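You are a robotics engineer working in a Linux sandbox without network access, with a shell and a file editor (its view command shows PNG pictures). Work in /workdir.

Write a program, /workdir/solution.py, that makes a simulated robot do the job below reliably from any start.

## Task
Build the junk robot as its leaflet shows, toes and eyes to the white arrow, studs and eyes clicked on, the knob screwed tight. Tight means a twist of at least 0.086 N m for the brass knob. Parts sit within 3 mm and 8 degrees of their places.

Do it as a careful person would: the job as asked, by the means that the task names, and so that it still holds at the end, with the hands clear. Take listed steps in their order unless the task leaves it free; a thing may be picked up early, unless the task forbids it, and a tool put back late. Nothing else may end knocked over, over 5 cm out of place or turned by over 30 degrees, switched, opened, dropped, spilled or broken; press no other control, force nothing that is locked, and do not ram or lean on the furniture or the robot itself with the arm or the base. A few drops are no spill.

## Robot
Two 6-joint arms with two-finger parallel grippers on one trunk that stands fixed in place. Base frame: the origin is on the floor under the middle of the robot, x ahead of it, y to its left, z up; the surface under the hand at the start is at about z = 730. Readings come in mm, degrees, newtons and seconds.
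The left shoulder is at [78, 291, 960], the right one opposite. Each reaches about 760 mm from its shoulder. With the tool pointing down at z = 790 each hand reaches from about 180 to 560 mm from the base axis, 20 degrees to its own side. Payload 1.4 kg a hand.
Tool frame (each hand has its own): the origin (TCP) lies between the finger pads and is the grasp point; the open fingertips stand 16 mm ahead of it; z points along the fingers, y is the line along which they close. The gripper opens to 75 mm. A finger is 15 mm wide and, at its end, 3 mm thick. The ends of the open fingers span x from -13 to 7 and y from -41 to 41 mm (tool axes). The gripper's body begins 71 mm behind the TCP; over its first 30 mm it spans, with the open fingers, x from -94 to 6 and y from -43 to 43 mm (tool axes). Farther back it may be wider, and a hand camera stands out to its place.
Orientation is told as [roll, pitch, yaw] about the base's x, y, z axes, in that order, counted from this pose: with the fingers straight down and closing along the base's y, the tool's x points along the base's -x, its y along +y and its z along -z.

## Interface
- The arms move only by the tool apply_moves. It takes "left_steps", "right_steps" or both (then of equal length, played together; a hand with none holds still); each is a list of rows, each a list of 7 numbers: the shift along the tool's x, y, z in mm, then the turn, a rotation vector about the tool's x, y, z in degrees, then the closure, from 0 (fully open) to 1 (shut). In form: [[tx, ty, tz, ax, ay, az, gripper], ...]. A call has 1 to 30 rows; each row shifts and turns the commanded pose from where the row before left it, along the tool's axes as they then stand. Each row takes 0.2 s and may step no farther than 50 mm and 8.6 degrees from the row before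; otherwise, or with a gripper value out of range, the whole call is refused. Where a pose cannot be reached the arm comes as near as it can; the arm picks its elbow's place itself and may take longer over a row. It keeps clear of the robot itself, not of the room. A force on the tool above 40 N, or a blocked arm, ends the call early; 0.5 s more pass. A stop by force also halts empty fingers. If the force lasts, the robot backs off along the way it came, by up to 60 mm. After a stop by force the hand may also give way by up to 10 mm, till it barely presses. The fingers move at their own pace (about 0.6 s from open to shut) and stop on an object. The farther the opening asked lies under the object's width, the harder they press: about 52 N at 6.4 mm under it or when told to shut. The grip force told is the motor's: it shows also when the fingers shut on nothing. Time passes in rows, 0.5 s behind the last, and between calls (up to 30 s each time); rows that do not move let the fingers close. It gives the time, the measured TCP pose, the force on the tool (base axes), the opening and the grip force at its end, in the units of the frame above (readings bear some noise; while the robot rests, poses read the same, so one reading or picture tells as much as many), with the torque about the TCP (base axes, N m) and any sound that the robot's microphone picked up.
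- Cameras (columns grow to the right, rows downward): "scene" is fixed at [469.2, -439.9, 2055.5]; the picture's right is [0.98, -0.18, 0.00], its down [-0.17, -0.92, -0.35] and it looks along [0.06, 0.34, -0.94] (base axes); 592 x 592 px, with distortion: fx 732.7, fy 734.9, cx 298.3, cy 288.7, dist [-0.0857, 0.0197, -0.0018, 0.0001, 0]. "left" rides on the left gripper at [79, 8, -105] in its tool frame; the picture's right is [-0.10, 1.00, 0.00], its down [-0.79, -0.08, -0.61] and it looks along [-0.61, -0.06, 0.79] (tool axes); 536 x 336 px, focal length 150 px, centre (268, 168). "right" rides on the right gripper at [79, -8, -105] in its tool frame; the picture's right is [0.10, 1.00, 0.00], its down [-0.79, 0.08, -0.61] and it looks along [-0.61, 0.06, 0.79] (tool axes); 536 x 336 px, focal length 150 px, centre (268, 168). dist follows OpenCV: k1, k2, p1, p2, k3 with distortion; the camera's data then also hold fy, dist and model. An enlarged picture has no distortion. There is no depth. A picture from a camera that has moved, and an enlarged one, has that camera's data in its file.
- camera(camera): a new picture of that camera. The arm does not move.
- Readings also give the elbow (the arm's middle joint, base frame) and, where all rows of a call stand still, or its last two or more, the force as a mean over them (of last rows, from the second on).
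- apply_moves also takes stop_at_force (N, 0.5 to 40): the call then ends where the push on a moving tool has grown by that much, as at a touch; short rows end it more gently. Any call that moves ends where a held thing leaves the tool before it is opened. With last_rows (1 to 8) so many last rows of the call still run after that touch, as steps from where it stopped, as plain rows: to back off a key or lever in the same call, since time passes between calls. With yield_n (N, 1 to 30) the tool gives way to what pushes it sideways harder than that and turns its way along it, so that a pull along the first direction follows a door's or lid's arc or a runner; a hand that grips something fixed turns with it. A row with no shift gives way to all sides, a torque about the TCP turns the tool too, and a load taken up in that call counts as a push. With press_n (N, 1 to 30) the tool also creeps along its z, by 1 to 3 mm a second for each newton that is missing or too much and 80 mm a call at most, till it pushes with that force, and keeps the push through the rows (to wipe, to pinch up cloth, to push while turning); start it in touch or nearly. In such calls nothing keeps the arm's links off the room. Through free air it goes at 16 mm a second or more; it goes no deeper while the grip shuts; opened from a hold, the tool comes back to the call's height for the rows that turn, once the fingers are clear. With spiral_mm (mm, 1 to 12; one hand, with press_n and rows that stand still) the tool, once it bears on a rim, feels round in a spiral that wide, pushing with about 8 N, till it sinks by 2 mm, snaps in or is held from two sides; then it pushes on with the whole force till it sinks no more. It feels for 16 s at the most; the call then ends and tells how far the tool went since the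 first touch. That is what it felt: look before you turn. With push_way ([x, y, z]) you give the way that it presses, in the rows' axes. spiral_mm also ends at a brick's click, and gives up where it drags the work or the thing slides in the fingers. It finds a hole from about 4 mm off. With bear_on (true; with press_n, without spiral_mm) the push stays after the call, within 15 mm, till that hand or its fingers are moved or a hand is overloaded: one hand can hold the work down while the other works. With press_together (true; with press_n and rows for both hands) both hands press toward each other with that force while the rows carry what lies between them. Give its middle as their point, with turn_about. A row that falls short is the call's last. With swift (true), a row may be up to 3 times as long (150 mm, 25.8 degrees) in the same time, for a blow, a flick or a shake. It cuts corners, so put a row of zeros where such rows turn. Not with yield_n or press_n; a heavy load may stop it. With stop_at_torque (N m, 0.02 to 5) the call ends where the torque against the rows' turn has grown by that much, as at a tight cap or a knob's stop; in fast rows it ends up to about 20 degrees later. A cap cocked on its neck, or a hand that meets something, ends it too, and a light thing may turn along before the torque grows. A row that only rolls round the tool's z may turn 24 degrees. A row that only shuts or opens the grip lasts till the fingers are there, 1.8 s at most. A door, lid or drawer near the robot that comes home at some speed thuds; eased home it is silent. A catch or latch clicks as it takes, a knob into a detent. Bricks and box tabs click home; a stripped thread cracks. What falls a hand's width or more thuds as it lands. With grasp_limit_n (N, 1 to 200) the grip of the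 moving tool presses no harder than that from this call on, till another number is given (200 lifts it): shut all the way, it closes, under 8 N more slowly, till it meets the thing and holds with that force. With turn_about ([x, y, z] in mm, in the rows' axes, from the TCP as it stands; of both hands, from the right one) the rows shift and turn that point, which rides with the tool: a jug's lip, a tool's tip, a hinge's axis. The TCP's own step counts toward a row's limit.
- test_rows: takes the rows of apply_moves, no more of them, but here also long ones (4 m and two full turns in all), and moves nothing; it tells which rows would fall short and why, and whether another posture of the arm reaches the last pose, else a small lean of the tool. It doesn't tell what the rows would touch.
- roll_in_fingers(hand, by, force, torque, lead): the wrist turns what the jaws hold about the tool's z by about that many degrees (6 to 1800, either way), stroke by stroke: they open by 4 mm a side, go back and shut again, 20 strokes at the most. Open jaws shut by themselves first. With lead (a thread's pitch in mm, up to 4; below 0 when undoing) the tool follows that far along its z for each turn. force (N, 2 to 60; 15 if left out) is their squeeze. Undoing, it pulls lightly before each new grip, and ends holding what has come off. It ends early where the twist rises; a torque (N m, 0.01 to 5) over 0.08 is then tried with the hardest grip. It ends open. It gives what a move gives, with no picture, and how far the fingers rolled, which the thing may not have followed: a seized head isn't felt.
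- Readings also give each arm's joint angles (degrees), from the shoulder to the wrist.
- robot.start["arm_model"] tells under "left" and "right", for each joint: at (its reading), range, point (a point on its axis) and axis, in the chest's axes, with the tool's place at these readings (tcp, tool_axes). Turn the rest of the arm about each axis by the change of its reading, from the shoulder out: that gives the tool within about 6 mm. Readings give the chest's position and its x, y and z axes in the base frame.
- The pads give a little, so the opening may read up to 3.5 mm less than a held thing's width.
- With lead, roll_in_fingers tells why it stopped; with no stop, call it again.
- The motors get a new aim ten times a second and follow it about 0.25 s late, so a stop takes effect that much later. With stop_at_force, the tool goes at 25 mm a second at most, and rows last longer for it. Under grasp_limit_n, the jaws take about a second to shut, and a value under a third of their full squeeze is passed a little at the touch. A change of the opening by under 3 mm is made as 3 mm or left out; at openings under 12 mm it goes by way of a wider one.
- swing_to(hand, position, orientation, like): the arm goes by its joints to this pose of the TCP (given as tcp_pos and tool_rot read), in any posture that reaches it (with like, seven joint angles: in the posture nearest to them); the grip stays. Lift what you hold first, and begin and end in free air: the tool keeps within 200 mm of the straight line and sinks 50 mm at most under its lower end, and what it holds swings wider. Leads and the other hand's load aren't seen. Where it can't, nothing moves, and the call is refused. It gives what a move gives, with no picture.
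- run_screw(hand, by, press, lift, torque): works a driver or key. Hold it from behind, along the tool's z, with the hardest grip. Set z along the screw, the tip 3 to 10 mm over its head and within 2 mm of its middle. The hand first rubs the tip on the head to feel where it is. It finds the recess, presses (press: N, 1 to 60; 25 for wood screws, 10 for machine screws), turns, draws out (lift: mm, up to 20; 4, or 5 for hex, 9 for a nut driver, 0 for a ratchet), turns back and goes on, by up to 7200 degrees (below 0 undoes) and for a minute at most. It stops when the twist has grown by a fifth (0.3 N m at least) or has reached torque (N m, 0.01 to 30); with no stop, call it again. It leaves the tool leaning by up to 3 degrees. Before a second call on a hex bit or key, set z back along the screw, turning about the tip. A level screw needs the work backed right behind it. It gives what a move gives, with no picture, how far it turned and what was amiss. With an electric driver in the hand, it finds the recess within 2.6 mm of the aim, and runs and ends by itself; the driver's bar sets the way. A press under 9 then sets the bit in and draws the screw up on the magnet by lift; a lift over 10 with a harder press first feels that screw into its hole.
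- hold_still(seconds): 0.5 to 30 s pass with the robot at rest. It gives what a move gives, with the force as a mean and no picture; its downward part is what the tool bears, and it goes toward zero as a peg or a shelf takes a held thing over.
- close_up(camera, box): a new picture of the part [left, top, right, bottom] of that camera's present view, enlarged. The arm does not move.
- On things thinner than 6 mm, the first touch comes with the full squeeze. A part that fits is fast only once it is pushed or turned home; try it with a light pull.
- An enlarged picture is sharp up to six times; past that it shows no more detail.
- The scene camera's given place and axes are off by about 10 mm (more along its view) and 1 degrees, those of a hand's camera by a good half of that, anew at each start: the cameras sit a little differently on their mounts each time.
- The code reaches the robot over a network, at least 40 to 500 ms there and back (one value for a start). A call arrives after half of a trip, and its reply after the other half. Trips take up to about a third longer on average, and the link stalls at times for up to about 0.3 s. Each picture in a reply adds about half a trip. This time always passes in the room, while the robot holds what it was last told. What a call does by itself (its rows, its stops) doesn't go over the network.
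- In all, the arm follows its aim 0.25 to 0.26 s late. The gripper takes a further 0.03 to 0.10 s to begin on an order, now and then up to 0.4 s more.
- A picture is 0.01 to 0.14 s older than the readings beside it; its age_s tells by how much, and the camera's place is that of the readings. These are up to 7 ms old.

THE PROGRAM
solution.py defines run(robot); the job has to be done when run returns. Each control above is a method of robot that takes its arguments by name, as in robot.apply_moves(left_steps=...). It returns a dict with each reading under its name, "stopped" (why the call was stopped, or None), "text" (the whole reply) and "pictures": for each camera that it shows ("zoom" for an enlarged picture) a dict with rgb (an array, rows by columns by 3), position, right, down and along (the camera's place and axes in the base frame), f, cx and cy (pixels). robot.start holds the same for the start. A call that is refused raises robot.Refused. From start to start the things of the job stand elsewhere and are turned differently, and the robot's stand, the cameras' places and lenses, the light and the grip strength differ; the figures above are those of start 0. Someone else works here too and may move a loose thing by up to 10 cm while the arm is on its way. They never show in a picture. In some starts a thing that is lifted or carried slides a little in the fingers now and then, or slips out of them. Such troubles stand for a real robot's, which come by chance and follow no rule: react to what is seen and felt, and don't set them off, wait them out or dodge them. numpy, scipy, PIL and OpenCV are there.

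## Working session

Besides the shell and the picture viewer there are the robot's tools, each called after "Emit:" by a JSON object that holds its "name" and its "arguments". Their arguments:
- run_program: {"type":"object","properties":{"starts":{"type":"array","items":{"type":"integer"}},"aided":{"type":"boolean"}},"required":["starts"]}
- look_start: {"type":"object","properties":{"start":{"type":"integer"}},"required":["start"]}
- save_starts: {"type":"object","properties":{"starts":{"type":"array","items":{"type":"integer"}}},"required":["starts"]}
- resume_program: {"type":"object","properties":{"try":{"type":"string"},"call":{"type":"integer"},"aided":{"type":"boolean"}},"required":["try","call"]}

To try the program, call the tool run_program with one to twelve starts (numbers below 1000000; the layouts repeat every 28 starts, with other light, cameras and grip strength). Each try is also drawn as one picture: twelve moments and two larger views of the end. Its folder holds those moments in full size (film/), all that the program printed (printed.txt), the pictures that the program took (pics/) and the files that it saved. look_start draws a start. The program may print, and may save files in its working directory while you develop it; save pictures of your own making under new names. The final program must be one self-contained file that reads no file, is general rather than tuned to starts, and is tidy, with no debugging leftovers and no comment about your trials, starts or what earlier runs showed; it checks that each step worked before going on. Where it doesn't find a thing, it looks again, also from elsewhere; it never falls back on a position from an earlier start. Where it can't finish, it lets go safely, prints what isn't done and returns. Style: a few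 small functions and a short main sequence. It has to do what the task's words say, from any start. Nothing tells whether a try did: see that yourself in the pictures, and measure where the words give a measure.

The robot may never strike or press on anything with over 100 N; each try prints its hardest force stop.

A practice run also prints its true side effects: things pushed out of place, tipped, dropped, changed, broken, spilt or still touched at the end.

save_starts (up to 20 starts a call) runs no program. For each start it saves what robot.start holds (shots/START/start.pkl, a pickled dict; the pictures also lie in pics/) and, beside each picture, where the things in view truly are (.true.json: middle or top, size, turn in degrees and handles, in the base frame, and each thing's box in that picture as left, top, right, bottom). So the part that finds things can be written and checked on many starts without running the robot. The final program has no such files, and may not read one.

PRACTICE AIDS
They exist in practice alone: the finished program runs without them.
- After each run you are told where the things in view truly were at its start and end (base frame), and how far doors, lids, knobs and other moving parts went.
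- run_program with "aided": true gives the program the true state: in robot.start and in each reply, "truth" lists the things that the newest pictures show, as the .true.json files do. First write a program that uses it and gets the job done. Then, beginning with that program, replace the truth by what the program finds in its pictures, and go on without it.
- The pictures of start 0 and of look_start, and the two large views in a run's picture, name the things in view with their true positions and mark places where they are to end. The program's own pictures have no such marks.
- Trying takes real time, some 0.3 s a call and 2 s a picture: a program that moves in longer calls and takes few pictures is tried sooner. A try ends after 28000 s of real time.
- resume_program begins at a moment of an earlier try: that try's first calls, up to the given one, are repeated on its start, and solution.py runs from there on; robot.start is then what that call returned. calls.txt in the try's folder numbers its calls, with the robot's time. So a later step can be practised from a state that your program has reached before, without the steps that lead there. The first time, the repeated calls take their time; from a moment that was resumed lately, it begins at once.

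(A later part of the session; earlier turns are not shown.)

```bash
cd /workdir/dev; cat src/8_find.py; cat lab.py
```

```text
# ---------------------------------------------------------------- finding things

def ground(cell, points):
    """Height of the table, the board or the stand's foot under each point."""
    on_board = (abs(apply(inv(cell.board.T), points)[..., :2]) < BOARD.pieces[0].half[:2]).all(-1)
    on_stand = cell.stand.T is not None and norm((points - cell.stand.T[:3, 3])[..., :2]) < 56
    return cell.board.T[2, 3] - 12 * ~on_board + 16 * on_stand


def ray(view, pixels):
    u = (pixels - view.middle) / view.f
    return np.concatenate([u, np.ones_like(u[..., :1])], -1) @ view.camera.T[:3, :3].T


def settle(cell, body, eye):
    """Slide a body along the line of sight until it lies on what is under it."""
    sight = (body.centre - eye) / (body.centre - eye)[2]
    for _ in range(3):
        points = apply(body.T, np.vstack([body.shape.cloud, body.shape.corners]))
        body.T = shift(sight * (ground(cell, points) - points[:, 2]).max()) @ body.T


def paint(view, bodies, canvas, values=None, corner=0, scale=1):
    """Draw the bodies' pieces on a canvas from far to near."""
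    pieces = [(apply(b.T, p.corners), p.colour) for b in bodies for p in b.shape.pieces]
    depths = [apply(inv(view.camera.T), corners)[:, 2].min() for corners, _ in pieces]
    for n in np.argsort(depths)[::-1]:
        if depths[n] > 5:
            hull = cv2.convexHull(np.rint((view.pixels(pieces[n][0]) - corner) * scale * 8).astype(np.int32))
            cv2.fillConvexPoly(canvas, hull, values[pieces[n][1]] if values else 1, shift=3)
    return canvas


def ways_to_lie(cell, kind, place):
    """Orientations that a part may have at a place: resting on a face, or leaning over the board's edge."""
    out = abs(apply(inv(cell.board.T), place)[:2]) - BOARD.pieces[0].half[:2]
    outward = cell.board.T[:3, out.argmax()] * np.sign(apply(inv(cell.board.T), place)[out.argmax()])
    leans = [a for a in (11, 28, 45, 60) if abs(out.max()) < kind.radius * (1 + (kind is LIMB)) and a * kind.radius < 1150]
    for lean, rest in [(0, r) for r in kind.rests] + [(a, r) for a in leans for r in kind.rests if abs(r[2, 2]) > 0.99 or a < 15]:
        count = 1 if kind.plain and abs(rest[2, 2]) > 0.99 else int(np.clip(kind.radius * 1.3, 18, 60))
        yield lean, [rot(np.cross(Z, outward) * lean * DEG) @ rot(Z * 2 * np.pi * n / count) @ rest for n in range(count)]


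def best_guesses(cell, view, maps, kind, frame):
    """For each way to lie, the pose in which a kind of part covers the colours in a frame of the picture best."""
    eye, sight = view.camera.T[:3, 3], ray(view, frame[:2] + frame[2:] / 2)
    place = eye + sight * (cell.board.T[2, 3] + min(kind.centre[2], 30) - eye[2]) / sight[2]
    density = view.f / apply(inv(view.camera.T), place)[2]
    scale = min(1, (10 + 0.45 * kind.radius) / kind.radius / density)
    half = int(1.2 * kind.radius * density * scale) + 4
    reach = half + int(0.4 * half + (frame[2:].max() / 3 + 35 * density * (kind.radius > 40)) * scale)
    corner = view.pixels(place) - reach / scale
    names = sorted({p.colour for p in kind.pieces} - set(VAGUE))
    crops = [cv2.warpAffine(maps[n], np.c_[2 * np.eye(2), -corner] * scale, (2 * reach, 2 * reach)) for n in names]
    values, guesses = {n: k + 1 for k, n in enumerate(names + VAGUE)}, []
    for lean, turns in ways_to_lie(cell, kind, place):
        trials = []
        for R in turns:
            body = Body(kind, pose(R, place - R @ kind.centre))
            stamp = paint(view, [body], np.zeros((2 * half, 2 * half), np.uint8), values,
                          view.pixels(place) - half / scale, scale)
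            masks = [np.float32(stamp == values[n]) for n in names]
            masks = [m / np.sqrt(m.sum() + 9) / sum(np.sqrt(k.sum()) for k in masks) for m in masks]
            rim = np.float32((cv2.dilate(stamp, np.ones((5, 5))) > 0) & (stamp == 0))
            masks[names.index(kind.pieces[0].colour)] -= 0.8 * rim / rim.sum()
            match = sum(cv2.matchTemplate(c, np.float32(m), cv2.TM_CCORR) for c, m in zip(crops, masks))
            _, score, _, at = cv2.minMaxLoc(match)
            body.T = shift(eye + ray(view, corner + np.add(at, half) / scale) * view.f / density - place) @ body.T
            trials.append((score, lean, body))
        trials.sort(key=lambda t: -t[0])
        opposite = [t for t in trials if np.trace(t[2].T[:3, :3].T @ trials[0][2].T[:3, :3]) < 0]
        guesses += trials[:1] + opposite[:1]
    top = max(g[0] for g in guesses)
    return sorted([g for g in guesses if g[0] > max(0.3, top - 0.15)], key=lambda g: g[1] / 500 - g[0])[:6]


def colour_maps(cell, view, kinds, screens):
    """For each colour of these kinds, where the picture (at half size) shows it, apart from known things."""
    sight = ray(view, np.dstack(np.meshgrid(*[np.arange(0, n, 8) for n in view.size])))
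    eye = view.camera.T[:3, 3]
    below = apply(inv(cell.board.T), eye + sight * (cell.board.T[2, 3] - eye[2]) / np.minimum(sight[..., 2:], -0.01))
    known = paint(view, [b for b in screens if b is not cell.board], np.zeros(view.size[::-1], np.uint8))
    free = cv2.dilate(known, np.ones((3, 3)))[::2, ::2] == 0
    table = (abs(below[..., :2]) < [420, 230 + 120 * (TIN in kinds)]).all(-1)
    free &= table.repeat(4, 0).repeat(4, 1)[:free.shape[0], :free.shape[1]]
    tint = tints(view.smooth[::2, ::2] * view.camera.gain)
    return {name: np.float32(likeness(tint, COLOURS[name]) * free) for name in {p.colour for k in kinds for p in k.pieces}}


def credit(views, body, screens, edge_score):
    """How believable a fitted pose is; most parts lie as they are meant to."""
    up = abs(body.T[2, 2]) if body.shape.ends_alike else body.T[2, 2]
    return edge_score * np.sqrt(colour_match(views, body, screens)) - 0.03 * (up < 0.999) - 0.03 * (up < 0.75)


def marks_shown(views, body, screens):
    """How clearly the pictures show a body's marks where its pose has them."""
    marks = Body(body.shape.marks, body.T)
    colours, piece = map(np.concatenate, zip(*[surface(view, marks, [body] + screens) for view in views]))
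    red, blue, light = tints(colours)
    tint = (-0.35 * blue, blue, light + 0.2) if body.shape is TIN else (red, blue, light)  # its peg mirrors the teal
    return (likeness(tint, marks.shape.colours[piece].T) - 0.35).sum()


def pupil_shown(views, body, screens):
    """How clearly the pictures show an eye's pupil, which is wider than its hole, on the side where its pose has it."""
    evidence = 0
    for view in views:
        facing = unit(view.camera.T[:3, 3] - body.centre) @ body.T[:3, 2]
        rings = apply(body.T, [lathe((radius, 10.4 * (facing > 0)), sides=12) for radius in (3.9, 6.8)])
        inner, outer = tints(view.colours(view.pixels(rings)))[2]
        evidence += 5 * facing * (outer - inner - 0.4).clip(-0.4, 0.4) @ visible(view.camera.T[:3, 3], rings[0], screens)
    return evidence


def turn_right_way(views, body, screens):
    """Give a body half a turn if its marks clearly show on another side. Returns whether they do."""
    kind, screens = body.shape, [b for b in screens if b is not body]
    if not kind.marks and kind is not EYEBALL:
        return False
    poses = [kind.flipped(body.T, axis) for axis in [0 * X, Z] + [X, Y] * (kind in (HEAD, EYEBALL))]
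    scores = [(marks_shown if kind.marks else pupil_shown)(views, Body(kind, T), screens) + 5 * (T is poses[0]) for T in poses]
    log("  marks", np.array(scores))
    body.T = poses[np.argmax(scores)]
    return np.argmax(scores) > 0


def try_all_turns(view, body, screens):
    """Settle on its edges how a body is turned whose colours hardly tell."""
    def attempt(turn):
        body.T = body.T @ pose(rot(Z * turn * DEG))
        return fit([view], [body], {body: flat(1.5, 6)}, screens, (14, 5, 3))[0]

    keep_best([body], attempt, range(0, 360, 12))


def proposals(cell, view, kinds, screens):
    """Scored poses for parts of these kinds in one picture."""
    maps, found = colour_maps(cell, view, kinds, screens), []
    for kind in kinds:
        mask = sum(maps[piece.colour] for piece in kind.pieces[:1 + (kind is REEL)]) > 0.5
        mask = cv2.morphologyEx(np.uint8(mask), cv2.MORPH_OPEN, np.ones((2, 2)))
        for blob in cv2.connectedComponentsWithStats(cv2.dilate(mask, np.ones((2, 2))))[2][1:] * [2, 2, 2, 2, 4]:
            depth = (cell.board.T[2, 3] - view.camera.T[2, 3]) / ray(view, blob[:2] + blob[2:4] / 2)[2]
            if not 0.6 * kind.pieces[0].radius < np.sqrt(blob[4]) * depth / view.f < 3 * kind.radius:
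                continue
            for _, lean, body in best_guesses(cell, view, maps, kind, blob[:4]):
                tilt = 0.12 if lean or 0.1 < abs(body.T[2, 2]) < 0.99 else 1e-4
                for reaches in ((int(3 * view.f / depth) + 4, 4), (3, 3)):
                    settle(cell, body, view.camera.T[:3, 3])
                    score = fit([view], [body], {body: [1.5, 1.5, 0.01, tilt, tilt, 0.1]}, screens, reaches)[0]
                found.append((credit([view], body, screens, score), body))
    return found


def overlap(a, b):
    return any(p.distance(apply(inv(b.T) @ a.T, [q.centre for q in a.shape.pieces])).min() < 1
               for p in b.shape.pieces) or clearance([a], [b]) < -3


def recognise(cell, view):
    """Give a pose to each part that has none and that shows in a picture."""
    for large in (True, False):
        kinds = [k for k in dict.fromkeys(p.shape for p in cell.parts if p.T is None) if (k.radius > 30) == large]
        for score, body in sorted(proposals(cell, view, kinds, cell.screens()) if kinds else [], key=lambda f: -f[0]):
            lost = [p for p in cell.parts if p.T is None and p.shape is body.shape]
            taken = cell.resting() + [p for p in cell.phantoms if p.shape is body.shape]
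            if lost and score > 0.3 and not any(overlap(body, p) for p in taken):
                if body.shape is STAND:
                    try_all_turns(view, body, cell.screens())
                turn_right_way([view], body, cell.screens())
                lost[0].T, lost[0].sure = body.T, score > 0.5 and body.T[2, 2] > 0.9999 and not on_edge(cell, body)
                log("found", body.shape.name, score, body.centre, np.arccos(body.T[2, 2].clip(-1, 1)) / DEG, lost[0].sure)


def on_edge(cell, body):
    return np.ptp(ground(cell, apply(body.T, body.shape.corners))) > 0


def notice_changes(cell, view):
    """Forget the poses of those loose parts that a picture does not show where they were."""
    notice_turning(cell, view)
    for part in cell.loose():
        size = part.shape.radius * view.f / norm(part.centre - view.camera.T[:3, 3])
        if size < 8 or not view.inside(view.pixels(part.centre), size):
            continue
        body, screens = Body(part.shape, part.T), [b for b in cell.screens() if b is not part]
        if (len(surface(view, body, screens)[1]) > 0.5 * len(surface(view, body, [])[1]) + 5
                and colour_match([view], body, screens) < 0.2
                and fit([view], [body], {body: spread(1, 1)}, screens, (5, 3))[0] < 0.3):
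            log("gone", part.shape.name, part.centre)
            part.T, cell.changed = None, True


def notice_turning(cell, view):
    """Correct the poses of the stand and of the head on it where a picture clearly shows them otherwise."""
    def attempt(turn):
        if turn is None:
            return 1.2 * fit([view], bodies, {part: flat(0.5 * bool(play) + 0.01, 0.3)}, cell.screens(), (4, 3)).sum() + 0.15
        part.T = part.T @ pose(rot(Z * turn * DEG))
        return fit([view], bodies, {part: flat(play + 0.01, 10)}, cell.screens(), (25, 8, 4, 3)).sum() - abs(turn) / 500

    for part, play, turns in ((cell.stand, 3, [None, 0]), (cell.head, 0, [None, 0, -25, 25, -50, 50])):
        bodies, start = [p for p in cell.built() if p.rides(part)], part.T
        if bodies and cell.tin.rides(cell.stand):
            keep_best([part], attempt, turns, 0.75 * len(bodies))
            log("turned", part.shape.name, twist(start, part.T) / spread(1, 1)) if norm(twist(start, part.T) / spread(1, 1)) > 2 else 0


def survey(cell):
    """One sharp picture of the board and its surroundings, joined from enlarged ones."""
    camera = cell.scene
    spots = camera.pixels(apply(cell.board.T, [[x, y, z] for x in range(-380, 400, 20) for y in range(-220, 240, 20)
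                                               for z in (0, 100 * (abs(x) < 260 and abs(y) < 170))]))
    spots = spots[((spots > 0) & (spots < camera.size)).all(1)]
    side = max(camera.data["f"] * 250 / norm(cell.board.centre - camera.T[:3, 3]), camera.size[0] / 6.2)
    tiles = [camera.zoom(spots.min(0) + (n + 0.5) * side, side * 0.53) for n in np.unique((spots - spots.min(0)) // side, axis=0)]
    f = min(t.f for t in tiles)
    middle = np.max([t.middle * f / t.f for t in tiles], 0)
    size = (middle + np.max([(t.size - t.middle) * f / t.f for t in tiles], 0)).astype(int)
    rgb = np.zeros((*size[::-1], 3), np.uint8)
    for t in tiles:
        warp = np.c_[np.eye(2) * f / t.f, middle - t.middle * f / t.f]
        cv2.warpAffine(t.rgb, warp, size, rgb, cv2.INTER_LINEAR, cv2.BORDER_TRANSPARENT)
    return View({"rgb": rgb, "f": f, "cx": middle[0] + 0.5, "cy": middle[1] + 0.5}, camera)


def greenness(colours):
    red, blue, _ = tints(colours)
    return -(red + blue) / 2


def find_board(cell):
    """The board's pose, roughly: where, within the arms' reach, a grey rectangle of its size lies on the green table."""
    view, step = View(cell.scene.data, cell.scene), 6
    places = np.dstack(np.meshgrid(np.arange(50, 900, step), np.arange(-450, 550, step), BOARD_LEVEL))
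    colours = view.colours(cell.scene.pixels(places))
    green, lit = greenness(colours), (tints(colours)[2] > -0.7) & view.inside(cell.scene.pixels(places))
    grey = np.float32(np.sign(np.percentile(green[lit], 90) - 0.065 - green) * lit)
    reach, trials = np.min([norm((places - arm.shoulder)[..., :2]) for arm in cell.arms], 0) < 620, []
    for turn in np.arange(-90, 90, 2) * DEG:
        offsets = np.dstack(np.meshgrid(*[np.arange(-60, 61) * step] * 2)) @ rot(Z * turn)[:2, :2]
        outside = (abs(offsets) - BOARD.pieces[0].half[:2]).max(2)
        _, score, _, at = cv2.minMaxLoc(cv2.filter2D(grey, -1, -np.sign(outside) * (abs(outside) < 40)) * reach)
        trials.append((score, pose(rot(Z * turn), places[at[1], at[0]])))
    T = max(trials, key=lambda t: t[0])[1]
    log("board", [round(s) for s, P in sorted(trials, key=lambda t: -t[0]) if P is T or norm(P[:3, 3] - T[:3, 3]) > 40][:2])
    T = T if T[:3, 1] @ T[:3, 3] > 0 else T @ pose(rot(Z * np.pi))
    cell.board, cell.easel = Body(BOARD, T), Body(EASEL, T @ shift([30, 185, -12]))
    cell.fixed += [cell.board, cell.easel, Body(TABLE, T), Body(WALL, T)]


def find_easel(cell, view):
    """Where the leaflet stands: along its foot the table's green ends."""
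    def step(T):
        green = greenness(view.colours(view.pixels(apply(T, strips))))
        return np.minimum(green[:2].mean(0) - green[2:].mean(0), 0.1).sum()

    strips = np.dstack(np.meshgrid(np.arange(-210, 211, 10), [-7, -3, 3, 7], 0))
    cell.easel.T = max((cell.board.T @ pose(rot(Z * turn * DEG), (x, y, -12)) for turn in range(-16, 17)
                        for x in range(-100, 160, 15) for y in range(195, 300, 3)), key=step)


def balance(cell, view):
    """Set a camera's gain so that the board looks middle grey."""
    view.camera.gain *= 128 / np.median(surface(view, cell.board, cell.screens())[0], 0)


def align_scene(cell):
    """Correct the scene camera's pose on the board's edges, then find the parts."""
    whole, free = cell.scene.view(cell.board.centre, 360), {cell.scene: [7, 7, 15, .012, .012, .015]}
    keep_best([cell.scene], lambda _: fit([whole], [cell.board], free, cell.screens(), (40, 12, 4, 3))[0], range(4))
    view = survey(cell)
    log("board", fit([view], [cell.board], {cell.scene: [5, 5, 8, .004, .004, .002]}, cell.screens(), (6, 4, 3)))
    balance(cell, view)
    find_easel(cell, whole)
    recognise(cell, view)
"""dev harness: call counting, checkpoints, overlays"""
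from dv import *
import traceback,io
cv2.setNumThreads(1)
SHAPES={id(v):k for k,v in vars(main).items() if isinstance(v,Shape)}
class Bot:
    cap=limit=1e9
    def __init__(s,robot): s._r=robot;s.n=0;s.start=robot.start;s.Refused=robot.Refused;s.clock=0;s.last=None
    def __getattr__(s,name):
        def f(**k):
            if s.n>s.limit or time.time()-T0>s.cap: raise Stop()
            s.n+=1
            try: r=getattr(s._r,name)(**k)
            except s.Refused: _log('REFUSED',name);raise
            s.clock=r.get('clock',s.clock);s.last=r
            for l in r['text'].split('\n'):
                if any(w in l.lower() for w in('sound','heard','click','thud','crack','short','meet')): _log('SOUND',l[:200])
            return r
        return f
BOT=None;OUT=None
class Pk(pickle.Pickler):
    def persistent_id(s,o): return 'bot' if isinstance(o,Bot) else SHAPES.get(id(o)) if isinstance(o,Shape) else None
class Un(pickle.Unpickler):
    def persistent_load(s,k): return BOT if k=='bot' else getattr(main,k)
def ckpt(*o):
    Pk(open(f'ck{BOT.n}.pkl','wb')).dump((BOT.n,o));_log(f'== ckpt clock {BOT.clock:.0f} cpu {time.process_time():.0f} real {time.time()-T0:.0f}')
def load(path):
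    n,o=Un(open(path,'rb')).load()
    if BOT: BOT.n=n
    return o
def begin(robot):
    global BOT,T0;BOT=Bot(robot);T0=time.time();os.makedirs('ov',exist_ok=True);os.makedirs('st',exist_ok=True);return BOT
def _snap(tag,cell,views,bodies):
    Image.fromarray(np.hstack([label(draw(v,bodies,cell.screens())[:336],f'{BOT.n} {tag}') for v in views])).save(f'ov/{BOT.n:04}_{tag}.jpg',quality=88)
def _log(*a): print(f'#{BOT.n if BOT else 0}',*[np.round(x,2) if isinstance(x,(float,np.floating,np.ndarray)) else x for x in a],flush=True,file=OUT)
main.snap=snap=_snap;main.log=log=_log
def pack(v): return dict(rgb=v.rgb,f=v.f,cx=v.middle[0]+.5,cy=v.middle[1]+.5,T=v.camera.T.copy(),cam=v.camera.name,gain=v.camera.gain.copy())

_play,_glide=Arm.play,Arm.glide
def _rec(x): pickle.dump(x,open('moves.pkl','ab'))
def play(s,commands,**o):
    q,t=s.q,s.told;r=_play(s,commands,**o)
    _rec(dict(n=BOT.n,side=s.side,q0=q,told=t,cmd=np.array(commands),q1=s.q,f=s.force,m=r[s.side+'_moment'],held=s.held and s.held.shape.name,o=o,by=sys._getframe(1).f_code.co_name,goal=getattr(s,'_goal',None),lead=s.lead.copy(),stopped=r['stopped']));s._goal=None
    return r
def glide(s,way,*a,**o):
    s._goal=(way[-1],a,o);return _glide(s,way,*a,**o)
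Arm.play,Arm.glide=play,glide
def resume(robot,path):
    global CELL;begin(robot);cell,seats=load('/workdir/runs/'+path);CELL=cell
    return cell,seats

_zoom=Camera.zoom;CELL=None
_init=Cell.__init__
def init(s,r):
    global CELL;_init(s,r);CELL=s
Cell.__init__=init
class Pk2(Pk):
    def persistent_id(s,o): return 'Z' if isinstance(o,np.ndarray) and o.size>50000 else Pk.persistent_id(s,o)
def zoom(s,*a):
    v=_zoom(s,*a)
    if CELL and os.path.isdir('st'):
        Pk2(open(f'st/{BOT.n}.pkl','wb')).dump((CELL,s.name,v.f,v.middle,cv2.imencode('.png',v.rgb)[1].tobytes()))
    return v
Camera.zoom=zoom
def up(cell):
    for a in cell.arms:
        if not hasattr(a,'aim'): a.aim=frames(a.told)[-1]
    return cell
def state(run,*ns,frozen=False):
    """cell as it was at the last of these pictures, and the views"""
    o=[Un(open(f'/workdir/runs/{run}/st/{n}.pkl','rb')).load() for n in ns];cell=o[-1][0]
    cam=lambda c,name:next(x for x in [c.scene]+[a.camera for a in c.arms] if x.name==name)
    return cell,[View(dict(rgb=cv2.imdecode(np.frombuffer(png,np.uint8),1),f=f,cx=m[0]+.5,cy=m[1]+.5),cam(c if frozen else cell,name)) for c,name,f,m,png in o]


class Stop(BaseException): pass
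def whole(robot,path=None,which=None,cap=115):
    """the whole job with checkpoints; the long log goes to log.txt"""
    global OUT;import resource
    OUT=open('log.txt','w');notes=[];Bot.cap=cap*60
    def say(*a):
        if sys.exc_info()[1] is not None and not isinstance(sys.exc_info()[1],(Trouble,Stop)): traceback.print_exc(file=OUT);notes.append('BUG')
        _log('!!',*a);notes.append(f'#{BOT.n} '+' '.join(map(str,a)).replace('Trying again: ','').replace('the ','')[:48])
    main.print=say;done=0
    try:
        if path: cell,seats=resume(robot,path)
        else: cell=Cell(begin(robot));seats=cell.seats;get_ready(cell);ckpt(cell,seats)
        for s in agenda(seats) if which is None else [seats[i] for i in which]:
            _log('==== seat',seats.index(s),s.kind.name);Bot.limit=BOT.n+500
            try: persist(cell,mount,s);done+=1
            except (Trouble,Stop):
                say('GAVE UP',s.kind.name);Bot.limit=1e9;cell.changed=True
                if s.kind not in (STUD,COG,LIMB,EYEBALL) or seats[-1].part or time.time()-T0>Bot.cap: break
            ckpt(cell,seats)
        persist(cell,park)
    except Stop: notes.append('TIME CAP')
    except Exception: traceback.print_exc(file=OUT);OUT.flush();notes.append(traceback.format_exc(limit=-1)[-300:])
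    print('; '.join(notes)[-500:]);print(f'done {done} cpu {time.process_time():.0f} real {time.time()-T0:.0f} MB {resource.getrusage(0).ru_maxrss//1024}')
def moves(run):
    f=open(f'/workdir/runs/{run}/moves.pkl','rb');o={}
    try:
        while 1: m=pickle.load(f);o[m['n']]=m
    except EOFError: return o
```

```bash
cd /workdir/dev; cat src/3_parts.py
```

```text
# Red over green and blue over green (as logarithms, the board being neutral), their slack, least and most brightness.
COLOURS = {"teal": (-0.45, -0.03, 0.07, -1.4, -0.1), "steel": (0.02, -0.04, 0.06, -1.2, 0.8),
           "brass": (0.2, -0.62, 0.06, -1.3, 0.7), "copper": (0.5, -0.45, 0.06, -1.3, 0.6),
           "blue": (-0.36, 0.38, 0.1, -1.4, 0.3), "iron": (0.08, -0.055, 0.035, -1.4, -0.4),
           "white": (0.035, -0.065, 0.025, -0.6, 0.8), "cream": (0.05, -0.13, 0.025, -0.9, 0.7),
           "wood": (0.18, -0.27, 0.04, -1.0, 0.5), "red": (0.82, -0.04, 0.08, -1.5, 0.2),
           "dark": (0, 0, 9, -9, -0.6), "finger": (0.02, -0.04, 0.1, -9, -0.3), "any": (0, 0, 9, -9, 9),
           "label": (0.09, -0.19, 0.07, -1.2, 0.7), "coil": (0, 0, 9, -9, 9)}
VAGUE = ["any", "coil"]


class Kind(Shape):
    """A sort of part. Its origin is the mouth of its hole, its z runs up the hole, its front is -y.

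    rests: the ways in which it can lie; grips: where the fingers can take it, as (point, width, bearings, tilt);
    plain: it has no front; marks: the small pieces that alone tell its front from its back;
    swing: by how many degrees it may be turned on its peg when it is let go.
    """

    def __init__(self, name, *pieces, marks=(), rests=(0, 90, 180), grips=(), plain=True, ends_alike=False, swing=0):
        super().__init__(*pieces, *marks)
        self.name, self.grips, self.plain, self.ends_alike = name, grips, plain, ends_alike
        self.marks, self.swing = marks and Shape(*marks), 180 if plain else swing
        self.rests = [rot(np.multiply(r if np.ndim(r) else r * Y, DEG)) for r in rests]

    def tilt(self, T):
        """How far from upright a part of this kind is at a pose."""
        return arccos(abs(T[2, 2]) if self.ends_alike else T[2, 2])

    def flipped(self, T, axis):
        return T @ about(self.pieces[0].centre, axis * np.pi)


def bore(radius, height):
    return "dark", lathe((radius, -0.1), (radius, height + 0.1), sides=16)


def pin(colour, radius, start, end, **where):
    return colour, lathe((radius, start), (radius, end - 1.5), (radius - 1, end), sides=12, **where)


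def cog(colour, radius, hole):
    tooth = np.array([[x, s * w, z] for x, w in ((radius - 3.3, 1.9), (radius, 1.05)) for s in (1, -1) for z in (0, 2.95)])
    return [(colour, lathe((8, 1), (8, 11.2), (7.2, 12))), (colour, lathe((radius - 2.8, 0), (radius - 2.8, 3))),
            bore(hole, 12), *[(colour, tooth @ rot(Z * k * np.pi / 7)) for k in range(14)]]


ALL_ROUND = None
STAND = Kind("iron stand", ("iron", lathe((62, 0), (62, 7.7), (54.8, 15.9))),
             *[pin("steel", 3, 15, 98.2, at=(x, 0, 0)) for x in (-19, 19)],
             marks=[("white", [[x, y, z] for x, y in ((-7.1, -40), (7.1, -40), (0, -50.2)) for z in (15.9, 16.1)])],
             rests=[0], grips=[((0, 0, 141), 45.8, [90])], plain=False)
SHOE = Kind("copper shoe", ("copper", lathe((11.6, 0), (12, 0.4), (12, 11.2), (11.1, 12.1))),
            ("copper", np.vstack([box((-11.5, 11.5), (-15, -7), (0, 10), 1.4)] + [
                lathe((8.5, 0), (10.5, 2), (10.5, 8.5), (9.1, 10), at=(x, -22.9, 0)) for x in (-1.8, 1.8)])),
            bore(3.3, 12.1), rests=(0, 90, -90, 180), plain=False,
            grips=[((0, -12, 6), 24, [0]), ((0, 0, 6), 24, [-15, 15]), ((0, -10.7, 5.5), 45.4, [80, 90, 100])])
REEL = Kind("red reel", ("red", lathe((12.35, 1), (12.35, 31))), ("wood", lathe((12.95, 0), (12.95, 2.5))),
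            ("wood", lathe((12.95, 29.5), (12.95, 32))), bore(3.3, 32),
            rests=(0, 90), grips=[((0, 0, 20), 26, ALL_ROUND)], ends_alike=True)
CHINA = Kind("china bead", ("cream", lathe((8.05, 0), (10.55, 2), (10.95, 5), (10.95, 9), (10.55, 12), (8.05, 14))),
             ("any", bore(3.3, 14)[1]), rests=(0, 90), grips=[((0, 0, 7), 22, ALL_ROUND)], ends_alike=True)
TIN = Kind("tea tin", ("teal", box((-36.9, 36.9), (-22, 22), (0, 61))),
           ("steel", box((-37.9, 37.9), (-22.9, 22.9), (60.1, 69.9), 1)), pin("steel", 3, 68, 164.4),
           *[pin("brass", 2.5, 35, 57, at=(0, 0, 49), along=s * X) for s in (1, -1)],
           *[pin("brass", 2.5, 68, 77, at=(x, 0, 0)) for x in (-29, 29)],
           ("label", box((-33.7, 33.7), (-22.1, 22.1), (1.8, 22.6))),
           marks=[pin("brass", 2.5, 20, 37, at=(0, 0, 42), along=-Y)],
           rests=(0, 90 * X, -75 * X), grips=[((0, 0, 110), 6, ALL_ROUND)], plain=False)
STUD = Kind("shoulder stud", ("brass", lathe((7.45, 0), (7.45, 7.9), (6.5, 9.9), (3.8, 11.5), (0.5, 12))), bore(2.8, 5),
            grips=[((0, 0, 5), 15, ALL_ROUND)])
COG = Kind("red cog", *cog("red", 16, 2.8), rests=(0, 135, 180),
           grips=[((0, 0, 9), 16, ALL_ROUND), ((0, 0, 1), 32, ALL_ROUND)])
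LIMB = Kind("spring arm", ("brass", lathe((7.9, 0), (8.7, 0.8), (8.7, 11.2), (7.9, 12))),
            ("coil", lathe((3, 7), (3, 56), at=(0, 0, 6), along=-Y)), bore(2.8, 12),
            ("brass", box((-8.7, 8.7), (-64.4, -55.4), (0.1, 11.9), 0.8)),
            *[("brass", box((s * 8.7, s * 4.3), (-75.7, -63.4), (2.2, 9.8), 0.6)) for s in (1, -1)],
            rests=(0, 90), plain=False, ends_alike=True, swing=90,
            grips=[((0, 0, 6), 17.4, [0, -20, 20, -40, 40]), ((0, -62, 6), 17.4, [0]), ((0, -30, 6), 6, [0]),
                   *[((0, -34, 6), 6, [0], tilt) for tilt in (60, 90, 120)]])
COLLAR = Kind("collar cog", *cog("brass", 16.95, 3.3), rests=(0, 135, 180),
              grips=[((0, 0, 9), 16, ALL_ROUND), ((0, 0, 1), 34, ALL_ROUND)])
HEAD = Kind("spice tin", ("cream", box((-25, 25), (-18, 18), (0, 36), 0.4)), ("any", bore(3.3, 36)[1]),
            marks=[pin("brass", 2.5, 17, 25, at=(x, 0, 23), along=-Y) for x in (-12.5, 12.5)]
            + [("dark", box((x - 1, x + 1), (-18.1, -17), (3.6, 9.6))) for x in range(-10, 11, 4)],
            rests=(0, 90, -90, 180, -90 * X), plain=False,
            grips=[((0, 0, 24), 50, [0]), ((0, 0, 36), 36, [90]), ((0, 0, 28), 61, [-36, 36])])
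EYEBALL = Kind("eye", ("white", lathe((9.5, 0), (9.5, 9), (8.5, 10))),
               ("dark", lathe((4.9, 9), (4.9, 10.1), (4.5, 10.8))), bore(2.8, 5), grips=[((0, 0, 5), 19, ALL_ROUND)])
DOME = Kind("bell dome", ("copper", lathe((21.95, 0), (21.95, 9.9), (18.75, 16.3), (12.95, 20.6), (5, 22))), bore(3.3, 22),
            grips=[((0, 0, 6), 44, ALL_ROUND)])
BLUE = Kind("blue bead", ("blue", lathe((7.05, 0), (8.7, 1.6), (9.45, 4.5), (9.45, 9.5), (8.7, 12.4), (7.05, 14))),
            bore(3.3, 14), rests=(0, 90), grips=[((0, 0, 7), 19, ALL_ROUND)], ends_alike=True)
KNOB = Kind("brass knob", ("brass", lathe((8, 4.5), (12.7, 8.3), (12.7, 16.2), (11.4, 19), (5, 21.3), (0.5, 22))),
            ("brass", lathe((6.95, 0), (6.95, 7))), bore(3.3, 5),
            rests=(0, 55, 90, 165), grips=[((0, 0, 12.5), 25.5, ALL_ROUND)])

FINGER = Shape(("finger", [[6, 0, 16], [-7, 0, 16], [5, 2.8, 16], [-6, 1.5, 16],
                           [6, 1.8, -60], [-74.3, 1.8, -60], [5, 16.3, -60], [-73.3, 3.3, -60]]),
               ("finger", [[5, 3, -2], [-15, 1.5, -2], [5.3, 3.7, -2], [4.8, 28, -60], [5, 3, -60], [-70, 3, -60]]),
               ("finger", [[x, y, z] for x, z, thick in ((-45, -27, 3), (-95, -60, 8), (-95, -70, 8), (-20, -62, 26),
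                                                         (5, -70, 28), (0, -27, 5)) for y in (2, thick)]),
               crease=-1)
HAND = Shape(("finger", box((-95, 7), (-44, 44), (-101, -63))),
             ("finger", box((-76, -12), (-32, 32), (-200, -100), 8)), step=3, berth=5)
LENS = Shape(("finger", box((-12, 12), (-12, 12), (-16, 0))), step=1, berth=9)
STALK = Shape(("finger", box((-15, 65), (-10, 10), (-122, -104))), step=2, berth=5)
WRIST = Shape(("finger", box((-32, 106), (-40, 40), (-35, 85), 12)), step=3, berth=8)
FOREARM = Shape(("finger", box((-35, 280), (-40, 40), (-10, 95), 15)), step=4, berth=8)
UPPER_ARM = Shape(("finger", box((-35, 35), (-42, 42), (-35, 300), 15)), step=4, berth=8)
BOARD_LEVEL = 742
BOARD = Shape(("any", box((-250, 250), (-165, 165), (-12, 0))), step=4)
TABLE = Shape(("any", box((-900, 900), (-900, 900), (-90, -12))), step=50)
WALL = Shape(("any", box((420, 900), (-900, 900), (-12, 900))), step=50, berth=5)
EASEL = Shape(("any", [[x, y, z] for x in (-235, 235) for y, z in ((0, 0), (200, 0), (76, 300))]), step=20, berth=5)
TOWER = Shape(("any", lathe((60, 0), (60, 160), (15, 245))), step=4)
TRUNK = Shape(("finger", box((-200, 135), (-400, 400), (780, 900))),
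              ("finger", box((-200, 40), (-120, 120), (900, 1050))), step=20, berth=31)
```

```bash
cd /workdir/dev; cat src/9b_skill.py
```

```text
# ---------------------------------------------------------------- handling parts

SLIPS = [(), (-3, 0), (3, 0), (-7, 0), (7, 0), (0, -12), (0, 12), (0, -24), (0, 24)]


def locate_hand(cell, arm, point):
    """Correct an arm's pose, and that of the work, on what its camera sees around a point."""
    view, marks = arm.camera.view(point, 130), [cell.board] + cell.resting()
    play = {part: doubt for part, doubt in ((cell.stand, flat(0.5, 1)), (cell.head, flat(0.01, 3))) if part in cell.built()}
    fit([view], marks, {arm.camera: spread(1.2, 0.3)} | play, cell.screens(), (8, 4, 3))
    arm.believe_camera()
    snap("hand", cell, [view], marks)
    notice_changes(cell, view)


def look_at(cell, point, radius, part=None, earlier=()):
    """A picture of a place by the hand that sees it best, from another side than an earlier one. Its camera is a copy."""
    loose, screens = not (part and part.carrier), cell.resting(part) + [cell.board]
    across = point - earlier[0].camera.T[:3, 3] if earlier else 0 * Z if loose else part.T[:3, 2]
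    choices = [(*viewpoint(cell, arm, point, across, screens + other.bodies(), other.whole(), loose), arm)
               for arm, other in (cell.arms, cell.arms[::-1])]
    _, q, arm = max(choices, key=lambda c: c[0])
    if q is None:
        raise Blocked("a part lies where no hand can look at it")
    travel(cell, arm, q)
    locate_hand(cell, arm, point)
    view = arm.camera.view(point, radius)
    view.camera = copy(view.camera)
    return view


def identify(cell, views, guess):
    """The score and the posed kind of part that best explain what two pictures show where a guess lies."""
    def refined(body):
        second = copy(views[1])
        second.camera = copy(second.camera)
        for doubt, reaches in ((1, (30, 10, 5)), (0.5, (8, 4, 3))):
            free = {body: doubt * spread(2, 120 / body.shape.radius), second.camera: doubt * spread(0.7, 0.1)}
            score = fit([views[0], second], [body], free, screens, reaches)[0]
        return score * (0.6 + 0.4 * colour_match([views[0], second], body, screens)), body

    screens = cell.resting() + [cell.board]
    alike = [k for k in dict.fromkeys(p.shape for p in cell.parts if not p.carrier) if 0.6 < k.radius / guess.shape.radius < 1.6]
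    rivals = [body for _, body in proposals(cell, views[0], alike, screens)
              if overlap(body, guess) or body.shape is guess.shape and norm(body.centre - guess.centre) < 25]
    trials = [refined(body) for body in rivals + [copy(guess)]]
    for attempt in range(50):
        trials.sort(key=lambda t: -t[0])
        if trials[0][0] > 0.7 - 0.006 * attempt:
            break
        body = copy(trials[RANDOM.integers(min(3, len(trials)))][1])
        flip = [0 * X, X, Y, Z][attempt % 4] * np.pi
        body.T = body.T @ about(body.shape.centre, flip) @ about(body.shape.centre, RANDOM.normal(0, 0.25, 3))
        trials.append(refined(body))
    log("  tried", attempt, [(b.shape.name[-4:], round(float(s), 2), int(angle(b.T[:3, 2], Z) / DEG)) for s, b in trials[:12:2]])
    return max(trials, key=lambda t: t[0])


def examine(cell, part):
    """Look at a part from two sides to settle how it lies, and whether it is what it was taken for."""
    guess, views = Body(part.shape, part.T), []
    for _ in range(2):
        part.T = guess.T
        views.append(look_at(cell, guess.centre, 1.3 * part.shape.radius + 14, part, views))
    part.T = None
    score, body = identify(cell, views, guess)
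    log("examined", part.shape.name, score, body.centre, body.centre - guess.centre)
    snap("exam", cell, views, [body])
    if score < 0.3 or body.shape is not part.shape:
        cell.phantoms.append(guess)
    if score >= 0.3:
        turn_right_way(views, body, cell.resting())
        part = min((p for p in [part, *cell.parts] if p.shape is body.shape and not p.carrier), key=lambda p: (p.T is not None, p.sure))
        part.T, part.sure = levelled(cell, body), True


def levelled(cell, body):
    """A body's pose, laid flat on the ground if it is nearly so."""
    up = body.T[:3, 2] * np.sign(body.T[2, 2])
    T = about(body.centre, np.cross(up, Z)) @ body.T
    points = apply(T, body.shape.corners)
    drop = (ground(cell, points) - points[:, 2]).max()
    return shift(Z * drop) @ T if angle(up, Z) < 3.5 * DEG and abs(drop) < 4 else body.T


def look_round(cell, wanted):
    """Bring what is known of the loose parts up to date, searching with the hands while a wanted kind is missing."""
    park(cell)
    view, cell.phantoms = survey(cell), []
    notice_changes(cell, view)
    spots = [[x, y, 0] for y in (-110, 70, -200) for x in (-240, -80, 80, 240)]
    for spot in apply(cell.board.T, spots + RANDOM.uniform(-30, 30, (12, 3)) * [1, 1, 0]):
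        for _ in range(4):
            recognise(cell, view)
            for part in cell.loose():
                if part.T is not None and not part.sure:
                    with suppress(Blocked):
                        examine(cell, part)
        cell.changed = False
        if not any(p.T is None and p.shape in wanted for p in cell.parts):
            return
        view = look_at(cell, spot, 110)


def measure(cell, arm, part, doubt):
    """Correct a resting part's pose, and the hand's own, on the hand's picture of it."""
    if part.T is None:
        raise Trouble(f"the {part.shape.name} has been moved")
    before, turn, bodies = part.T, doubt * min(50 / part.shape.radius, 2), [part]
    free = {part: flat(doubt, turn) if abs(part.T[2, 2]) > 0.9999 else spread(doubt, turn), arm.camera: spread(0.5, 0.15)}
    if part.carrier:
        free = {part: spread_in(part.T, [0.1, 0.1, 0.7], [0.1, 0.1, 0.01 if part.shape.plain else turn]),
                arm.camera: spread(1.2, 0.3)}
    if part.rides(cell.stand):
        bodies += cell.built(part)
    view = arm.camera.view(part.centre + 40 * Z * (part is cell.stand), part.shape.radius + 10 + 15 * (len(bodies) > 1))
    score = fit([view], bodies, free, cell.screens(), (int(doubt * min(14, 500 / part.shape.radius)) + 4, 6, 3))[0]
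    arm.believe_camera()
    log("  sees", score, colour_match([view], part, cell.screens()), twist(before, part.T) / spread(1, 1))
    snap("see", cell, [view], bodies)
    if score < 0.33:
        part.T, part.sure = before, False
        raise Trouble(f"the {part.shape.name} does not lie as expected")
    if part in cell.loose() and turn_right_way([view], part, cell.screens()):
        raise Trouble(f"the {part.shape.name} lies the other way round")


def reach_for(cell, grip, part):
    """Bring the open fingers round a part."""
    arm = grip.arm
    spare = next((s for s in (24, 18) if room(cell, grip, part.T, None, s + 4) > 1), 12)
    set_fingers(cell, arm, min(grip.width + spare, 75))
    travel(cell, arm, arm.solve(shift(Z * 25) @ part.T @ grip.local))
    locate_hand(cell, arm, part.centre)
    for height, doubt in ((7, 2.0), (0, 0.7)):
        measure(cell, arm, part, doubt)
        arm.go(shift(Z * height) @ part.T @ grip.local, 10, free=height > 0)
    arm.trim(part.T @ grip.local, [Z * 12], Z, 1.2, 0.9)


def pick(cell, grip, part):
    """Take hold of a part."""
    arm = grip.arm
    reach_for(cell, grip, part)
    arm.grip(0, grasp_limit_n=FIRM)
    log("  gap", arm.gap, grip.width, arm.force)
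    if abs(arm.gap - grip.width) > 4.5:
        raise Trouble(f"the {part.shape.name} is not between the fingers")
    arm.held, arm.clicks = part, 0
    part.attach(arm.camera)
    part.T = shift(-arm.T[:3, 1] * (arm.hold @ grip.local)[1, 3]) @ part.T


def check_hold(cell, arm):
    """Measure how the part sits in the fingers."""
    def attempt(slip):
        part.T, doubt = slipped(arm, *slip), 2 if slip else 1
        score = fit([view], [part], {part: slipping(arm, doubt)}, cell.screens(), (20 * doubt, 8 * doubt, 6, 3))[0]
        return score - norm(np.array(slip)) / 400

    part, before = arm.held, arm.held.local
    view = arm.camera.view(part.centre, part.shape.radius + 10)
    score = keep_best([part], attempt, SLIPS, 0.5)
    log("  hold", score, twist(arm.mount @ before, arm.hold) / spread(1, 1))
    snap("hold", cell, [view], [part])
    if score < 0.25 or arm.gap < 2:
        part.local = before
        raise Trouble(f"the {part.shape.name} has slipped")


def slipped(arm, depth=0, swing=0):
    """The held part's pose had it moved as the hand's own camera hardly shows: along its sight, or round between the pads."""
    T = about(apply(arm.T, 11 * Z), arm.T[:3, 1] * swing * DEG) @ arm.held.T
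    return shift(depth * unit(T[:3, 3] - arm.camera.T[:3, 3])) @ T


def slipping(arm, doubt):
    """The spread of a held part's pose: between the pads it slides and swings more easily than across them."""
    return spread_in(arm.T, [1.5, 0.7, 1.5], np.array([2, 3, 2]) * min(1, 40 / arm.held.shape.radius)) * doubt ** 2


def lift(cell, grip, part):
    log("take", part.shape.name, grip.arm.side, "lean", angle(grip.local[:3, 2], -Z) / DEG * np.sign(-grip.local[2, 0]), part.centre)
    pick(cell, grip, part)
    grip.arm.go(shift(Z * 25) @ grip.arm.T, 12)
    check_hold(cell, grip.arm)
    grip.local = inv(grip.arm.hold)


def let_go(cell, arm, carrier=None):
    """Open the fingers as far as there is room."""
    part, gap = arm.held, arm.gap
    part.attach(carrier)
    arm.held = None
    if part is cell.stand:
        part.T = pose(rot(Z * heading(part.T[:, 0])), [*part.T[:2, 3], cell.board.T[2, 3]])
    arm.grip(next((gap + s for s in (18, 12) if clearance(fingers(arm.T, gap + s + 3), cell.resting(part)) > 0), gap + 8))


def withdraw(cell, arm):
    """Draw a hand back into the open."""
    way = escape(arm, arm.q, cell.obstacles(arm) + cell.other(arm).whole())[1:]
    if way:
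        arm.glide(way, 10)


def lay_down(cell, arm, T):
    part = arm.held
    travel(cell, arm, arm.solve(shift(Z * 18) @ T @ inv(arm.hold)))
    locate_hand(cell, arm, part.centre)
    with suppress(Trouble):
        check_hold(cell, arm)
    arm.go(shift(-Z) @ T @ inv(arm.hold), 7, free=False)
    log("  laid", twist(T, part.T) / spread(1, 1), arm.force)
    let_go(cell, arm)
    part.T, part.regrips = shift((part.centre - apply(T, part.shape.centre)) * [1, 1, 0]) @ T, part.regrips + 1
    withdraw(cell, arm)
    if abs(T[2, 2]) > 0.9999:
        measure(cell, arm, part, 2.0)
    else:
        part.sure, cell.changed = False, True


def hover(cell, arm, part, T, gap):
    """Bring the fingertips to just over a pose in which they are at a part. Returns that pose, newly measured."""
    set_fingers(cell, arm, gap)
    travel(cell, arm, arm.solve(shift(Z * 22) @ T))
    before = part.centre
    locate_hand(cell, arm, part.centre)
    measure(cell, arm, part, 2.0)
    T = shift(part.centre - before) @ T
    arm.go(shift(Z * 9) @ T, 8)
    if part.carrier:
        with suppress(Trouble):
            measure(cell, arm, part, 1.0)
    arm.trim(shift(Z * 9) @ T, [Z * 16], Z, 1.2, 6)
    return T


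def drag(cell, part, arm, start, pull):
    """Rake a part along with the fingertips, then look where it has got to."""
    log("drag", part.shape.name, arm.side, start[:3, 3], pull, arm.solve(start) / DEG)
    start = shift(Z * -10) @ hover(cell, arm, part, start, rake_gap(part))
    arm.go(start, 8, free=False)
    arm.glide([arm.solve(shift(step) @ start) for step in np.linspace(0, pull, 6)], 8, False)
    arm.go(shift(Z * 45) @ arm.T, 12)
    part.T = None
    look_round(cell, [part.shape])


def move_aside(cell, part):
    """Pick a part up and lay it down in easy reach, upright or else as it lies. Returns whether that can be done."""
    holds = free_grips(cell, part, 12)
    for rests in (None, [part.T[:3, :3]]) if holds else ():
        grip, place = way_aside(cell, part, holds, rests)
        if grip:
            lift(cell, grip, part)
            lay_down(cell, grip.arm, place)
            return True
    return False


def bring_near(cell, part):
    """Do one thing that makes a part easier to take: move it, drag it, or clear a neighbour away."""
    if part.regrips < 6 and move_aside(cell, part):
        return
    if way := best_drag(cell, part):
        return drag(cell, part, *way)
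    neighbours = sorted(cell.loose(), key=lambda p: norm(p.centre - part.centre) - p.shape.radius)
    if not any(move_aside(cell, p) for p in neighbours[:4] if p is not part and p.sure and p.regrips < 3):
        raise Trouble(f"the {part.shape.name} is out of reach")


def gather(cell):
    """Bring near those parts that would be out of reach behind the finished robot."""
    for _ in range(10):
        cell.fixed.append(Body(TOWER, cell.stand.T))
        hidden = [p for p in cell.loose() if p is not cell.tin and p.sure and len(free_grips(cell, p, 2)) < 2]
        cell.fixed.pop()
        if not hidden:
            return
        bring_near(cell, min(hidden, key=lambda p: (not free_grips(cell, p, 1), awkwardness(cell, p, p.T))))


def turn_stand(cell, wanted):
    """Slide the stand round on the spot, by the lid of the tin."""
    stand = cell.stand
    for _ in range(6):
        if abs(wanted) < 7 * DEG:
            return
        grip, turn = turning_grip(cell, stand, wanted)
        log("turn stand", grip.arm.side, turn / DEG, wanted / DEG)
        pick(cell, grip, stand)
        arm, start = grip.arm, stand.T
        arm.circle(start[:3, 3], turn, 12)
        let_go(cell, arm)
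        measure(cell, arm, stand, 2.5)
        withdraw(cell, arm)
        wanted -= turn + wrap(heading(stand.T[:, 0]) - heading(start[:, 0]) - turn)
    raise Trouble("the stand does not turn")
```

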